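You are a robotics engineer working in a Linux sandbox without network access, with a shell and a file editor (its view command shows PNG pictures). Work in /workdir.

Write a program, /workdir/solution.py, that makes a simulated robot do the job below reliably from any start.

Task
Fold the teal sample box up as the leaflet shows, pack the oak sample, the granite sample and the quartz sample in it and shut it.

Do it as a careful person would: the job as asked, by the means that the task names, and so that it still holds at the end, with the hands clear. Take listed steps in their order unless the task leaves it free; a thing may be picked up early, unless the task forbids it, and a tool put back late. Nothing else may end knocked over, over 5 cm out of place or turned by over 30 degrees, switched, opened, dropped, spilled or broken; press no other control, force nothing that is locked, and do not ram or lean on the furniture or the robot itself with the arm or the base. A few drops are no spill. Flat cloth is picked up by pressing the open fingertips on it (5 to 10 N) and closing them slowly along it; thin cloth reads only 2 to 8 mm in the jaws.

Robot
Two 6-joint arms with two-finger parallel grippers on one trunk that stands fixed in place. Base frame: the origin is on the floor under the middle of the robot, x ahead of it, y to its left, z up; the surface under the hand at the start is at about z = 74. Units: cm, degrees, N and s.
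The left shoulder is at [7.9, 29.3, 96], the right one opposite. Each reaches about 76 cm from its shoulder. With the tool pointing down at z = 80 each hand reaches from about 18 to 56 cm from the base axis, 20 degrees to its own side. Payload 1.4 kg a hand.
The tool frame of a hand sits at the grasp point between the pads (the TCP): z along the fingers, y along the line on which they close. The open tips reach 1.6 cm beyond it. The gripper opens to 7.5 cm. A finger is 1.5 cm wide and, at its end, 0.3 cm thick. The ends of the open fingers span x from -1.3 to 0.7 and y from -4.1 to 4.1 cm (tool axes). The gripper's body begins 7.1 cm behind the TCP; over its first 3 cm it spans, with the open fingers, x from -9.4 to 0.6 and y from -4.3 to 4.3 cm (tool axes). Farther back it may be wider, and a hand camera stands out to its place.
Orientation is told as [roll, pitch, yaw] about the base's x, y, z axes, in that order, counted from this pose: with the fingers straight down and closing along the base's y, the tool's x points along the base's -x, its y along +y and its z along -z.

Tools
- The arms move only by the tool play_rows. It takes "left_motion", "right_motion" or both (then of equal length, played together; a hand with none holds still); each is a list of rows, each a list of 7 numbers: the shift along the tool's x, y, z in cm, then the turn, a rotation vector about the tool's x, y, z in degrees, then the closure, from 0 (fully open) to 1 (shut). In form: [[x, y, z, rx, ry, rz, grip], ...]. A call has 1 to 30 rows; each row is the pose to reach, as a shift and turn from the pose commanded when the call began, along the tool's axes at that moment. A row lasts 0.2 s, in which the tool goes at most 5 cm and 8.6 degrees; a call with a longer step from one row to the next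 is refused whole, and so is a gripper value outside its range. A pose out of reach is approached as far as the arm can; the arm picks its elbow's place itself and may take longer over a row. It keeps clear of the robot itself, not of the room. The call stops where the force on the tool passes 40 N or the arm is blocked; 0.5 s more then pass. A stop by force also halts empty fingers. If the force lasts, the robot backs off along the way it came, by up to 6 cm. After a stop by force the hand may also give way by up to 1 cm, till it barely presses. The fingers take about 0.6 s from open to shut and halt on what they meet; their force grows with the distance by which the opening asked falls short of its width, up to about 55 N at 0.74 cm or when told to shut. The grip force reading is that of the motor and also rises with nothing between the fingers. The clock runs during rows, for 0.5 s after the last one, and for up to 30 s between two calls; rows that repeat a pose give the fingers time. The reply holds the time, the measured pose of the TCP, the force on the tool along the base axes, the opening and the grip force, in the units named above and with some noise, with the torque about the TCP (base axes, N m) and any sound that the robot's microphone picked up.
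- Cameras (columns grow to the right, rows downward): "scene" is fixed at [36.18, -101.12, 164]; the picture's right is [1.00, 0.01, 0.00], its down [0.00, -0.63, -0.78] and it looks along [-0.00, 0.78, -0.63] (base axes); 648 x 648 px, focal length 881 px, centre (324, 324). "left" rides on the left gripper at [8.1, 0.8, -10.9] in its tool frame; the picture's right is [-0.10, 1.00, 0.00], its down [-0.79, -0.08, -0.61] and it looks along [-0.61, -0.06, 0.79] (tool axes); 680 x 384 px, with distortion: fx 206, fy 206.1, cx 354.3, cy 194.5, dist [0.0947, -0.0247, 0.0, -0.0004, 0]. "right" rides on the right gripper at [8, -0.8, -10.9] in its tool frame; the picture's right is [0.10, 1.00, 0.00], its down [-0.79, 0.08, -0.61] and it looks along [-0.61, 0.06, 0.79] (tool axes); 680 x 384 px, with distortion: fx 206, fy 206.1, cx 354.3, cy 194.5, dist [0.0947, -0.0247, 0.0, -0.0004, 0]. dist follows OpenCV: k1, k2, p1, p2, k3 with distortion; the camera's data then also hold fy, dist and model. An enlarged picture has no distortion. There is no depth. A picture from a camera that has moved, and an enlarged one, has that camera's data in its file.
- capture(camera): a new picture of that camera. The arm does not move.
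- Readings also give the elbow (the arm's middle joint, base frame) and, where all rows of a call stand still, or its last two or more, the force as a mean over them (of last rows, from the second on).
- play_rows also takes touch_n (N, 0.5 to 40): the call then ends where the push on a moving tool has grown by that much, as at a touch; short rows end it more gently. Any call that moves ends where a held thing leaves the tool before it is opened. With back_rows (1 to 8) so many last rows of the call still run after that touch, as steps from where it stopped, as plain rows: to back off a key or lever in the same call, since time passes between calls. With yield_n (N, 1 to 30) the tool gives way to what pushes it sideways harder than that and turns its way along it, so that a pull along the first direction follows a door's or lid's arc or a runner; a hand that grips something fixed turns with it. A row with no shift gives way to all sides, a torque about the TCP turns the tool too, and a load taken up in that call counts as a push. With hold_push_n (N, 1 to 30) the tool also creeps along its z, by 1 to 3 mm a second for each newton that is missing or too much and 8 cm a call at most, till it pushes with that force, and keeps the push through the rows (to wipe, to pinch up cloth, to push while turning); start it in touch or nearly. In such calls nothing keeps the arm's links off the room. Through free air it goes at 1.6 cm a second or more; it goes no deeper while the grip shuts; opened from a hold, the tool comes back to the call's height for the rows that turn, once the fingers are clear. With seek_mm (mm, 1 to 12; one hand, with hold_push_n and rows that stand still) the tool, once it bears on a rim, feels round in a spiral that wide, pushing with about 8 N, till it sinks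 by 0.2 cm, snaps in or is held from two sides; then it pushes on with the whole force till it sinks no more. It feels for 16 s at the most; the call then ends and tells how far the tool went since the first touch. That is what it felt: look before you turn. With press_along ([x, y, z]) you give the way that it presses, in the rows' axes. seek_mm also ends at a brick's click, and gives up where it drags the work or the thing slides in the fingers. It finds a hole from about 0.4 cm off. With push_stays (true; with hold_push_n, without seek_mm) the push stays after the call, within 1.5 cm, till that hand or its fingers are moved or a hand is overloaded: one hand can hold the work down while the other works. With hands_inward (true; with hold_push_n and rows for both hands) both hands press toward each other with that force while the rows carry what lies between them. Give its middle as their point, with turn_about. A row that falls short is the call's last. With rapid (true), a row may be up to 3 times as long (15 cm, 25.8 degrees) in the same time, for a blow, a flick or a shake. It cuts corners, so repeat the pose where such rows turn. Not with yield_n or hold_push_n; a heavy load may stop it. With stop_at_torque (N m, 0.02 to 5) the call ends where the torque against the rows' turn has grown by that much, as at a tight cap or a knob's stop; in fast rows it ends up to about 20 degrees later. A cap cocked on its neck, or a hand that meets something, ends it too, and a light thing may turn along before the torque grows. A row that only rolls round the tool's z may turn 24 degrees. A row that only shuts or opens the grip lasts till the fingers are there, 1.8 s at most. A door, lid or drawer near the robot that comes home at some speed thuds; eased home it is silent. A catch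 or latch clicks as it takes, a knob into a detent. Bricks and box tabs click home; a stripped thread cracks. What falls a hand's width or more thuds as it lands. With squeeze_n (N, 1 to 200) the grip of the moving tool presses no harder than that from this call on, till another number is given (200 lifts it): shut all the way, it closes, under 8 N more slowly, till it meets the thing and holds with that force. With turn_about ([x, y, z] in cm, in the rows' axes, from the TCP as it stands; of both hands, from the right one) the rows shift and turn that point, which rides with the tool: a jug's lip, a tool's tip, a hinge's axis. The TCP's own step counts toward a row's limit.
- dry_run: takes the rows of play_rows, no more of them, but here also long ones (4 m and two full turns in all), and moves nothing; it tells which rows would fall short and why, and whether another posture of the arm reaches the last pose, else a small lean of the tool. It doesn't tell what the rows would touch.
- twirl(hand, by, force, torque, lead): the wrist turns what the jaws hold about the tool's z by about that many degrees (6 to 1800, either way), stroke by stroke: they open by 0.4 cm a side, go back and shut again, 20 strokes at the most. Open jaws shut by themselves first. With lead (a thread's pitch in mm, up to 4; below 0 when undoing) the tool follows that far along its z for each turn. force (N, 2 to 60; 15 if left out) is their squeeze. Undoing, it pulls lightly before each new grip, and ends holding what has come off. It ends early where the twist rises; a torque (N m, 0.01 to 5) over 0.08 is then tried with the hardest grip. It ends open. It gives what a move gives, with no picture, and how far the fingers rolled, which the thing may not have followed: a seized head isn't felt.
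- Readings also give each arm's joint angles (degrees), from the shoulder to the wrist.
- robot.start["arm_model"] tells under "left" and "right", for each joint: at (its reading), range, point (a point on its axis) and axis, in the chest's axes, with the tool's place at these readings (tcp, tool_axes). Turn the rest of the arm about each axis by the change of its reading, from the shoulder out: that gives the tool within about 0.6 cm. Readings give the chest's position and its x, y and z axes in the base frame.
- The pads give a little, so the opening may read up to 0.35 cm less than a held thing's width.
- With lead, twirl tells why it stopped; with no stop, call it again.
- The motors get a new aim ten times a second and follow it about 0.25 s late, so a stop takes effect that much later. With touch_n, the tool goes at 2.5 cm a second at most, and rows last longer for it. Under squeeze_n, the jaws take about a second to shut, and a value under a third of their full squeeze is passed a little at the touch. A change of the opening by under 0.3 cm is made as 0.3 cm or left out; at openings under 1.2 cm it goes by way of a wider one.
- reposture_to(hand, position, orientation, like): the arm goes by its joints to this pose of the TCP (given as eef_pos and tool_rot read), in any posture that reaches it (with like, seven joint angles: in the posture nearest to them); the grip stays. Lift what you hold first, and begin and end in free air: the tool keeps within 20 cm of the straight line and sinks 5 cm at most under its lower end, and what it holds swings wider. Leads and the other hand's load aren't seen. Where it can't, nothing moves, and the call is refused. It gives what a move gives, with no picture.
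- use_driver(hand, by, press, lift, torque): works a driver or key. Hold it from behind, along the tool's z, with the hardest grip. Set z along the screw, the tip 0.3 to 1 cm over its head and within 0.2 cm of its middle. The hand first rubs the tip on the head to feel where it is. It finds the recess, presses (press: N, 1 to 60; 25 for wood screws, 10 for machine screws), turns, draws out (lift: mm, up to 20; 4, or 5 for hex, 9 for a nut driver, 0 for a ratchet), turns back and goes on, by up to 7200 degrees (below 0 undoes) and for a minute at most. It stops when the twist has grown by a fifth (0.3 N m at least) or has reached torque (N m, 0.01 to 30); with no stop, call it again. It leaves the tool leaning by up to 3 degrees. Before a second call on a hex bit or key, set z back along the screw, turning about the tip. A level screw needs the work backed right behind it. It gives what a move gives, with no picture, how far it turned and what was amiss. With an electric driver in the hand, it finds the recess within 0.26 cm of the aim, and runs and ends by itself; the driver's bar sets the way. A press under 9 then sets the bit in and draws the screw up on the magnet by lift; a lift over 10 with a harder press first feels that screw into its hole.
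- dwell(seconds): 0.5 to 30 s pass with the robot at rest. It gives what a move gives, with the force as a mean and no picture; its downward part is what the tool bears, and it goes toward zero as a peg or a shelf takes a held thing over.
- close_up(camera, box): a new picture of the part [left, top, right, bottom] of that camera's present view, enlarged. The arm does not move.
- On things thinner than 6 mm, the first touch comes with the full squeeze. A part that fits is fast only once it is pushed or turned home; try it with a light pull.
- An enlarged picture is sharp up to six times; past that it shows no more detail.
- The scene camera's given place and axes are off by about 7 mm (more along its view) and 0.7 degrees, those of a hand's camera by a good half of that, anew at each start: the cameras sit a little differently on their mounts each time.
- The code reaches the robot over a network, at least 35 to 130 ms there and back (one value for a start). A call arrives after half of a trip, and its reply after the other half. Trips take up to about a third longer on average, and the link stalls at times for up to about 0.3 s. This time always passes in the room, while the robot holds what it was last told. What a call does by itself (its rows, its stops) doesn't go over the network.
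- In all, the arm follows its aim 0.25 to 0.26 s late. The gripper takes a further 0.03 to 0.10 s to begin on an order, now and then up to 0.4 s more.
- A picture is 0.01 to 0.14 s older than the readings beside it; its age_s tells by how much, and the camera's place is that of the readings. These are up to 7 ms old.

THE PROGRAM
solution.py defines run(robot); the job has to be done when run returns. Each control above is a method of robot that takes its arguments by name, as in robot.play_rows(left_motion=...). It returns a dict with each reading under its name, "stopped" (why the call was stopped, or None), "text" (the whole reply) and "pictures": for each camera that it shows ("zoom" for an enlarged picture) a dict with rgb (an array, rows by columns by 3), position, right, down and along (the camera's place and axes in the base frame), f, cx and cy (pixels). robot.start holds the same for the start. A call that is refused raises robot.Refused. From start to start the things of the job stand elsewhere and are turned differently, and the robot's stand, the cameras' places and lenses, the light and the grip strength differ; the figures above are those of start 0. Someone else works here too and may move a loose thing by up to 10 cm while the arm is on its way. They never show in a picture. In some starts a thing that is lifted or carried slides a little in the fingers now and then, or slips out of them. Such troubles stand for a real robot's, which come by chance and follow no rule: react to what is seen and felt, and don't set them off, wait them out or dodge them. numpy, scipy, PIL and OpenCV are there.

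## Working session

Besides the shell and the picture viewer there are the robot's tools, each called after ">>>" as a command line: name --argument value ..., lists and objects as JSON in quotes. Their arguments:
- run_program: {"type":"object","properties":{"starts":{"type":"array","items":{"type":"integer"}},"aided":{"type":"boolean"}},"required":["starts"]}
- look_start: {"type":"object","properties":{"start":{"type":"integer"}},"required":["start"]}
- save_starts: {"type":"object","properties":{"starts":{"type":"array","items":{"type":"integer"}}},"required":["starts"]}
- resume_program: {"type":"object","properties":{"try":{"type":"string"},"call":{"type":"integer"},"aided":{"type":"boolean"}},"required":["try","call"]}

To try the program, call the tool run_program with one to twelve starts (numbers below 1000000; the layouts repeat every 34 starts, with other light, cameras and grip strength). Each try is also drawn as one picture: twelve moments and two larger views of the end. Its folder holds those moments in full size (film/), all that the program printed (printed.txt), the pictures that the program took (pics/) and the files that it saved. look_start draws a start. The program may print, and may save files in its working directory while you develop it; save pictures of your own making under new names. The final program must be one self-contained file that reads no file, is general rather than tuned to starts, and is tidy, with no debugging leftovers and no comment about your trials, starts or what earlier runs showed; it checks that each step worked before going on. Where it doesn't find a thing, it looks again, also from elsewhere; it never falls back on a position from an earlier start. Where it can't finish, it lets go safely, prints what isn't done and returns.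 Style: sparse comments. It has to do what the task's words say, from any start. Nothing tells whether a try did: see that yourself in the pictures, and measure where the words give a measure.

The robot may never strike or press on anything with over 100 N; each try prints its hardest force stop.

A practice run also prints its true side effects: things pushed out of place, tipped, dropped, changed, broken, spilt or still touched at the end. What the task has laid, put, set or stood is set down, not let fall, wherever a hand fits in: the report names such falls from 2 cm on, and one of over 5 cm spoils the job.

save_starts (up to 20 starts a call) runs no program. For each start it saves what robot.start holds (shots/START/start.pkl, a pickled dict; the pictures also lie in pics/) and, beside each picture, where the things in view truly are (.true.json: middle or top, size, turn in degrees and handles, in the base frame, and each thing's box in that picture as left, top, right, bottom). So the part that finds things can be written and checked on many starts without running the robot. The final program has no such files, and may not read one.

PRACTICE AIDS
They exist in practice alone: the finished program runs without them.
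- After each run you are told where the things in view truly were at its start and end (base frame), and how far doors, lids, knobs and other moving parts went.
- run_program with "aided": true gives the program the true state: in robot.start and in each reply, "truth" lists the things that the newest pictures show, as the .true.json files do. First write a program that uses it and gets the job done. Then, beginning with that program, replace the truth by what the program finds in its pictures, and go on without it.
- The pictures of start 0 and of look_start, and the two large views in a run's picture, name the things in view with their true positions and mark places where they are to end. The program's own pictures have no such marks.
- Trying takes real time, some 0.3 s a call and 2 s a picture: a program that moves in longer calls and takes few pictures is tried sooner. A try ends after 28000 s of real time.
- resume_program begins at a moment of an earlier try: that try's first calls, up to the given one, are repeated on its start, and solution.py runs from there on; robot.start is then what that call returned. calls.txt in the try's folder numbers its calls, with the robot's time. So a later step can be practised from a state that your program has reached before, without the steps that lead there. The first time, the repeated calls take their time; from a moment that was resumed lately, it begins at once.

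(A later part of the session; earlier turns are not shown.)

```bash
cd /workdir; wc -l *.py
```

```text
   56 ak.py
  188 arms.py
  127 box.py
  236 core.py
   46 dev.py
   24 exp.py
  177 job.py
   32 kin.py
    5 lib.py
   59 mock.py
  299 moves.py
  140 packing.py
   43 rig.py
  107 room.py
  178 sight.py
    5 solution.py
  161 survey.py
 1883 total
```

```bash
cd /workdir; cat core.py arms.py
```

```text
import re
from functools import partial
from itertools import product

import cv2
import numpy as np
from scipy.ndimage import gaussian_filter1d
from scipy.optimize import minimize
from scipy.spatial.transform import Rotation

X, Y, Z = np.eye(3)
DOWN = np.diag([-1., 1., -1.])
TABLE = 74.0


class Trouble(Exception):
    pass


def dot(a, b):
    return (a * b).sum(-1)


def norm(a):
    return np.linalg.norm(a, axis=-1)


def apply(R, v):
    return (R @ np.asarray(v, float)[..., None])[..., 0]


def sind(a):
    return np.sin(np.radians(a))


def cosd(a):
    return np.cos(np.radians(a))


def turn(axis, degrees=1):
    w = np.asarray(axis, float) * np.asarray(degrees, float)[..., None]
    return Rotation.from_rotvec(w.reshape(-1, 3), degrees=True).as_matrix().reshape(w.shape + (3,))


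def rotvec(R):
    return Rotation.from_matrix(R).as_rotvec(degrees=True)


def heading(degrees):
    return np.stack([cosd(degrees), sind(degrees), 0. * np.asarray(degrees)], -1)


def bearing(v):
    return np.degrees(np.arctan2(v[..., 1], v[..., 0]))


def wrap(degrees):
    return (degrees + 180) % 360 - 180


def grid(*ranges):
    return np.stack(np.meshgrid(*ranges, indexing='ij'), -1).reshape(-1, len(ranges)).astype(float)


# ---- The arms

LINKS = 2.0, 26.4, 25.22, 7.35
WRIST = np.array([-4.4, 0, -16.63])
Q_MIN = np.array([-140, -88, 0, -74, -88, -118])
Q_MAX = np.array([140, 118, 161, 101.5, 88, 118])
STIFFNESS = np.radians([8000, 8000, 8000, 1000, 1000, 1000.])
TIP = np.array([0, 0, 1.6])


def row_of_balls(a, b, count, radius):
    return np.c_[np.linspace(a, b, count), np.full(count, radius)]


FINGER = np.vstack([row_of_balls([.05, .15, 1.1], [-.1, 1, -5], 5, .55), row_of_balls([-1.2, .25, .25], [-3.4, .5, -2.1], 3, .5),
                    row_of_balls([-4.8, .7, -3.3], [-8.5, 1, -5.3], 3, .55)])
BODY = np.vstack([row_of_balls([-1.2, s, -8.6], [-7.6, s, -8.6], 3, .7) for s in (3.26, -3.26)]
                 + [row_of_balls([-4.4, 0, -10], [-4.4, 0, -17], 3, .8), row_of_balls([10.4, 0, -8.6], [1, 0, -12.5], 4, .75)])
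RADII = np.r_[FINGER[:, 3], FINGER[:, 3], BODY[:, 3], 3.7, 3.8, 5, [3.3] * 6]
ALL = np.ones(len(RADII), bool)
BULK = ~np.isin(np.arange(len(RADII)), [i + first for i in (0, 1, 2, 5) for first in (0, len(FINGER))])
OUTLINE = np.array([[x, side * (.22 + .2 * h), -h] for h in np.arange(0, 4.4, .25) for x in (.65, -.6 - .93 * h) for side in (1, -1)])


class Linkage:
    def __init__(self, shoulder):
        self.shoulder = np.array(shoulder, float)

    def inverse(self, p, R):
        """Joint angles for tool poses; a negative elbow angle means out of reach."""
        off, upper, fore, short = LINKS
        w = p + R @ WRIST - self.shoulder
        a = bearing(w)
        out, side, z = heading(a), heading(a + 90), R[..., 2]
        t = np.arctan2(dot(z, out), z[..., 2]) % (2 * np.pi)
        axis = np.cross(out * np.sin(t)[..., None] + Z * np.cos(t)[..., None], side)
        r, h = dot(w, out) - short * np.sin(t) - off, w[..., 2] - short * np.cos(t)
        c = (r * r + h * h - upper ** 2 - fore ** 2) / (2 * upper * fore)
        b = np.arccos(np.clip(c, -1, 1))
        s = np.arctan2(r, h) - np.arctan2(fore * np.sin(b), upper + fore * np.cos(b))
        return np.degrees(np.stack([np.radians(a), s, b - np.maximum(c - 1, 0), t - s - b, -np.arcsin(np.clip(dot(z, side), -1, 1)),
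                                    np.arctan2(dot(R[..., 1], axis), -dot(R[..., 0], axis))], -1))

    def chain(self, q):
        """Tool position and rotation, and the joints' points and axes."""
        off, upper, fore, short = LINKS
        out, side = heading(q[..., 0]), heading(q[..., 0] + 90)
        pitch = np.cumsum(q[..., 1:4], -1)[..., None]
        d = out[..., None, :] * sind(pitch) + Z * cosd(pitch)
        root = self.shoulder + off * out
        elbow = root + upper * d[..., 0, :]
        bend = elbow + fore * d[..., 1, :]
        wrist = bend + short * d[..., 2, :]
        axis = np.cross(d[..., 2, :], side)
        z = d[..., 2, :] * cosd(q[..., 4:5]) - side * sind(q[..., 4:5])
        w, c, s = np.cross(z, axis), cosd(q[..., 5:]), sind(q[..., 5:])
        R = np.stack([-axis * c - w * s, axis * s - w * c, z], -1)
        points = np.stack([self.shoulder + 0 * out, root, elbow, bend, wrist, wrist], -2)
        return wrist - R @ WRIST, R, points, np.stack([Z + 0 * out, side, side, side, -axis, z], -2)

    def forward(self, q):
        return self.chain(q)[:2]

    def reach(self, point, R, on_tool=TIP):
        return self.inverse(point - apply(R, on_tool), R)

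    def give(self, q, point, force, torque=0):
        """How far the soft joints yield while the hand exerts a force at a point."""
        _, _, points, axes = self.chain(q)
        moment = np.cross(np.asarray(point)[..., None, :] - points, np.asarray(force, float)[..., None, :])
        return dot(moment + torque, axes) / STIFFNESS

    def overload(self, q, give):
        """By what factor the arm would trail its command further than it may before it counts as blocked."""
        (p, R), (ahead, turned) = self.forward(q), self.forward(q + give)
        spin = np.degrees(np.arccos(np.clip(((R * turned).sum((-1, -2)) - 1) / 2, -1, 1)))
        return np.maximum(np.maximum(norm(ahead - p) / 12, spin / 26), 1)

    def loaded(self, q, point, force):
        """The command that exerts the force at q, or as much of it as the arm can."""
        give = self.give(q, point, force)
        return q + give / self.overload(q, give)[..., None]

    def balls(self, q, grip):
        p, R, points, axes = self.chain(q)
        finger = FINGER[:, :3] + 3.75 * (1 - grip) * Y
        on_tool = np.vstack([finger, finger * [1, -1, 1], BODY[:, :3]])
        elbow, bend, wrist = (points[..., i, :] for i in (2, 3, 4))
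        arm = [wrist - 6.37 * axes[..., 4, :], wrist - 1.69 * axes[..., 4, :], bend]
        arm += [elbow + (bend - elbow) * s for s in np.linspace(0, .85, 6)]
        return np.concatenate([p[..., None, :] + on_tool @ np.swapaxes(R, -1, -2), np.stack(arm, -2)], -2)


def camera_pose(picture):
    axes = np.c_[picture['right'], picture['down'], picture['along']]
    return np.array(picture['position'], float), Rotation.from_matrix(axes).as_matrix()


class Arm(Linkage):
    """An arm as it truly stands; `nominal` is the arm that the motors read and are told."""

    def __init__(self, name, start):
        self.name, self.side = name, 1 if name == 'left' else -1
        self.nominal = Linkage([6, 30 * self.side, 96])
        self.errors = np.zeros(15)
        self.read(start)
        (p, R), (at, axes) = self.nominal.forward(self.reading), camera_pose(start['pictures'][name])
        self.mount = (at - p) @ R, R.T @ axes
        self.order, self.grip = self.reading, float(np.clip(1 - self.width / 7.5, 0, 1))
        self.unsure, self.tried = False, []
        self.home = self.nominal.inverse(np.array([31, 30 * self.side, 98.]), DOWN)

    offset = property(lambda self: self.errors[:6])
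    shoulder = property(lambda self: self.nominal.shoulder + self.errors[6:9])
    now = property(lambda self: self.reading + self.offset)
    q = property(lambda self: self.order + self.offset)
    parked = property(lambda self: self.home + self.offset)
    aside = property(lambda self: self.parked + [40 * self.side, 0, 0, 0, 0, 0])

    def read(self, reply):
        value = lambda key: reply[f'{self.name}_{key}']
        R = Rotation.from_euler('xyz', value('tool_rot'), degrees=True).as_matrix() @ DOWN
        self.reading = self.nominal.inverse(np.array(value('eef_pos')), R)
        self.force = np.array(reply.get(self.name + '_mean force', value('wrist_force')))
        self.torque, self.width, self.joints = np.array(value('ft_torque')), value('gripper_width'), value('joint angles')

    def at(self, q):
        return np.allclose(self.q, q)

    def tip(self, on_tool=TIP, q=None):
        p, R = self.forward(self.now if q is None else q)
        return p + apply(R, on_tool)

    def lens(self):
        """The camera's pose on the tool."""
        return self.mount[0] + self.errors[9:12], turn(self.errors[12:]) @ self.mount[1]

    def told(self, q, grip):
        return self.nominal.balls(q - self.offset, grip)

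    def slack(self, q):
        room = np.minimum(q - self.offset - Q_MIN, Q_MAX - q + self.offset)
        room[..., 2] = (room[..., 2] - 19) / 2
        return room.min(-1)

    def raised(self, q, height):
        p, R = self.forward(q)
        for back in (0, 2, 4, 7):
            for rise in (height, .7 * height):
                up = self.inverse(p + Z * rise - back * heading(q[0]), R)
                if self.slack(up) > (0 if height > 2 else -5):
                    return up
        return q


def trunk_gap(B):
    return (np.hypot(np.maximum(B[..., 0] - 19.87, 0), np.maximum(np.abs(B[..., 2] - 83.9) - 4.25, 0)) - RADII + .67).min(-1)


def arm_gap(A, B):
    """Least gap between each set of balls in A and all the sets in B."""
    B, radii = B.reshape(-1, 3), np.tile(RADII, B.size // 3 // len(RADII))
    square = dot(A, A)[..., None] + dot(B, B) - 2 * A @ B.T
    return ((np.sqrt(np.maximum(square, 0)) - radii).min(-1) - RADII).min(-1)


def room_gap(B, slabs):
    gap = (B[..., 2] - TABLE - RADII)[..., BULK].min(-1)
    for centre, axes, size, which in slabs:
        d = np.abs((B[..., which, :] - centre[..., None, :]) @ axes) - size
        gap = np.minimum(gap, (norm(np.maximum(d, 0)) + np.minimum(d.max(-1), 0) - RADII[which]).min(-1))
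    return gap
from room import *

# ---- Moving


def leaning(tilts, yaw_step=20):
    """Tool rotations: every yaw, leaning every way by the given angles."""
    leans = [turn(heading(a), t) for t in tilts for a in range(0, 360 if t else 1, 30)]
    return (np.array(leans)[:, None] @ turn(Z, np.arange(0, 360, yaw_step)) @ DOWN).reshape(-1, 3, 3)


def tilt_of(R):
    return np.degrees(np.arccos(np.clip(-R[..., 2, 2], -1, 1)))


def bulge(R, toward, depth):
    """How far the lowest centimetres of the shut fingers stand out from their tip in a direction."""
    points = OUTLINE @ np.swapaxes(R, -1, -2)
    return np.where(points[..., 2] < depth, dot(points, toward[..., None, :]), 0).max(-1)


class Stroke:
    """The best of many ways to lead a point of the tool along a path; it can be done if margin > 0."""

    def __init__(self, arm, rotations, points, forces=(0, 0, 0), on_tool=TIP, grip=1, cost=0, slabs=(), avoid=None):
        R = rotations if rotations.ndim == 4 else rotations[:, None]
        points = np.asarray(points, float) + np.zeros((len(R), 1, 1))
        q = arm.reach(points, R + np.zeros(points.shape + (3,)), on_tool)
        margin = arm.slack(q).min(-1) / 4
        cost = cost + np.zeros(len(R)) + sum(.35 * np.exp(-(norm(q[:, 0] - tried) / 15) ** 2) for tried in arm.tried)
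        merit = lambda margin, cost: np.minimum(margin, 2) + 3 * np.minimum(margin - 1, 0) - cost
        order = np.argsort(-merit(margin, cost))
        self.arm, self.score, self.margin = arm, -np.inf, min(margin.max(), -1)
        for part in np.array_split(order, len(order) // 60 + 1):
            part = part[(margin[part] > -.5) & (merit(margin[part], cost[part]) > self.score)]
            if not len(part):
                continue
            give = arm.give(q[part], points[part], np.broadcast_to(forces, points.shape)[part])
            overload = arm.overload(q[part], give)
            command, cost[part] = q[part] + give / overload[..., None], cost[part] + 2 * (overload.max(-1) - 1)
            true, told = arm.balls(q[part], grip), arm.told(command, grip)
            room = np.minimum(margin[part], np.minimum(arm.slack(command) / 4, trunk_gap(told) + .5).min(-1))
            left = room > -.5
            if left.any():
                room[left] = np.minimum(room[left], room_gap(true[left], slabs).min(-1) + 1)
                left = room > -.5
            if avoid is not None and left.any():
                room[left] = np.minimum(room[left], np.minimum(arm_gap(true[left], avoid[0]), arm_gap(told[left], avoid[1])).min(-1) - .5)
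            i = np.argmax(merit(room, cost[part]))
            if merit(room, cost[part])[i] > self.score and room[i] > -.5:
                self.score, self.margin, self.choice = merit(room, cost[part])[i], room[i], part[i]
                self.q, self.points, self.command, self.swept = q[part[i]], points[part[i]], command[i], (true[i], told[i])
                self.R = arm.forward(self.q)[1]


def best(strokes):
    return max(strokes, key=lambda stroke: stroke.score)


def route(arm, start, goal, slabs, grip, other, effort=0):
    """The least gap and the joint angles of a way through the air, coming down from above."""
    def gaps(ways):
        q = ways[:, :-1, None] + np.diff(ways, axis=1)[:, :, None] * np.linspace(0, 1, 10)[:, None]
        told = arm.told(q, grip)
        room = np.minimum(trunk_gap(told) + 1, room_gap(arm.balls(q, grip), slabs))[:, :-1]
        return np.minimum(np.minimum(room, arm.slack(q)[:, :-1] + 7).min((1, 2)), arm_gap(told, other).min((1, 2))) - .5
    found, rng = (-np.inf, None), np.random.default_rng(0)
    enough = min(arm_gap(arm.told(np.array([start, goal]), grip), other).min() - .8, 1)
    for clear in (7, 12, 20):
        a, b = (arm.raised(q, max(TABLE + clear - arm.forward(q)[0][2], 0)) for q in (start, goal))
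        for via in (np.linspace(a, b, 4)[1:3], [np.r_[arm.parked[:3], b[3:]]] * 2, [arm.parked] * 2):
            way = np.array([a, *via, b, goal])
            found = max(found, (gaps(way[None])[0], way), key=lambda f: f[0])
            if found[0] > enough:
                return found
    for _ in range(effort):
        ways = found[1] + rng.normal(size=(30, 5, 6)) * np.outer([0, 1, 1, 0, 0], [3, 3, 5, 7, 7, 15])
        found = max(found, *zip(gaps(ways), ways), key=lambda f: f[0])
        if found[0] > min(enough, .4):
            break
    return found


class Body:
    """The robot's two arms and its cameras."""

    def __init__(self, robot):
        self.robot, self.reply = robot, robot.start
        self.arms = left, right = Arm('left', robot.start), Arm('right', robot.start)
        left.other, right.other = right, left
        self.scene = View(robot.start['pictures']['scene'])

    def take(self, reply):
        self.reply = reply
        for arm in self.arms:
            arm.read(reply)

    def rows(self, arm, path, grips, speed, spin):
        rows, now = [], np.r_[arm.q, arm.grip if np.ndim(grips) else grips]
        for goal in np.c_[path, np.broadcast_to(grips, len(path))]:
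            if rows and np.allclose(goal, now):
                continue
            for count in range(1, 300):
                between = np.linspace(now, goal, count + 1)
                p, R = arm.nominal.forward(between[:, :6] - arm.offset)
                if norm(np.diff(p, axis=0)).max() <= speed and norm(rotvec(np.swapaxes(R[:-1], 1, 2) @ R[1:])).max() <= spin:
                    break
            rows += list(between[1:])
            now = goal
        return rows

    def play(self, paths, grip=None, speed=4., spin=8., rest=2, carrying=False, **options):
        """Leads the arms through lists of joint angles; False if a stop or a limit cut it short."""
        rows = {arm: self.rows(arm, path, arm.grip if grip is None else grip, speed, spin) for arm, path in paths.items()}
        count = max(map(len, rows.values())) + rest
        rows = {arm: np.array(r + r[-1:] * (count - len(r))) for arm, r in rows.items()}
        for first in range(0, count, 30):
            part, motion = {arm: r[first:first + 30] for arm, r in rows.items()}, {}
            for arm, r in part.items():
                (p0, R0), (p, R) = arm.nominal.forward(arm.order), arm.nominal.forward(r[:, :6] - arm.offset)
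                motion[arm.name + '_motion'] = np.c_[(p - p0) @ R0, rotvec(R0.T @ R), r[:, 6].clip(0, 1)].tolist()
            self.take(self.robot.play_rows(**motion, **options))
            stop, text = self.reply['stopped'] or '', self.reply['text']
            for arm, r in part.items():
                arm.order, arm.grip = r[-1, :6] - arm.offset, r[-1, 6]
            if not stop and 'short by' not in text:
                continue
            for arm in self.arms:
                arm.unsure = True
                if arm in part or f'({arm.name} hand)' in stop:
                    arm.order = arm.reading
            row = re.search(r'in row (\d+)', text)
            if carrying or not row or 'left the tool' not in text:
                return False
            left = {arm: r[min(first + int(row[1]), count - 1):] for arm, r in rows.items()}
            return self.play({arm: r[:, :6] for arm, r in left.items()}, next(iter(left.values()))[:, 6], speed, spin, 0, **options)
        return True

    def jaws(self, arm, grip, rest=3, **options):
        return self.play({arm: [arm.q]}, grip, rest=rest, **options)

    def settle(self, arm, goal, near=.2, **options):
        """Takes up the slack of the joints until the tip stands where it should."""
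        for _ in range(4):
            if norm(arm.tip() - arm.tip(q=goal)) > near:
                self.play({arm: [arm.q + np.clip(.8 * (goal - arm.now), -2, 2)]}, **options)

    def bear(self, arm, point, force):
        """Corrects the command until the hand is felt to exert the force at the point."""
        for _ in range(4):
            error = arm.loaded(arm.now, point, force) - arm.now - arm.give(arm.now, arm.tip(0 * Z), -arm.force, -100 * arm.torque)
            twist = 100 * arm.torque + np.cross(arm.tip(0 * Z) - point, arm.force)
            if norm(twist[:2]) > 20 or norm((arm.force + force)[:2]) > 2:
                self.play({arm: [arm.q + np.clip(error, -4, 4)]})

    def anchor(self, arm):
        """Sets the commanded pose anew after a stop has left it in doubt."""
        if arm.unsure:
            p, R = arm.nominal.forward(arm.order)
            angles = Rotation.from_matrix(R @ DOWN).as_euler('xyz', degrees=True)
            self.take(self.robot.reposture_to(hand=arm.name, position=p.tolist(), orientation=angles.tolist(), like=arm.joints))
            arm.unsure = False

    def picture(self, arm, window):
        view = View(self.robot.close_up(camera=arm.name if arm else 'scene', box=[int(v) for v in window])['pictures']['zoom'], arm)
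        if not arm:
            view.given, view.spread = (self.scene.at, self.scene.R), self.scene.spread
            view.place()
        return view

    def look(self, arm, points, tiles=1):
        """Enlarged pictures of the points, from a hand's camera or, with no arm, the scene's."""
        given = self.robot.start['pictures'][arm.name if arm else 'scene']
        at, R = self.scene.at, self.scene.R
        if arm:
            p, tool = arm.forward(arm.now)
            at, R = p + tool @ arm.mount[0], tool @ arm.mount[1]
        d = (points - at) @ R
        d = d[d[:, 2] > .3 * norm(d)]
        xy = d[:, :2] / d[:, 2:]
        r2, (k1, k2) = dot(xy, xy)[:, None].clip(0, 3), given.get('dist', (0, 0))[:2]
        size = np.array(given['rgb'].shape[1::-1])
        pixels = np.clip([given['cx'], given['cy']] + given['f'] * xy * (1 + k1 * r2 + k2 * r2 ** 2), 0, size)
        if len(pixels) < 2:
            return []
        parts = np.array_split(pixels[np.argsort(pixels[:, np.ptp(pixels / size, axis=0).argmax()])], tiles)
        cuts = [np.r_[part, following[:1]] for part, following in zip(parts, parts[1:] + parts[-1:])]
        return [self.picture(arm, np.r_[np.maximum(c.min(0) - size / 24, 0), np.minimum(c.max(0) + size / 24, size)]) for c in cuts]
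```

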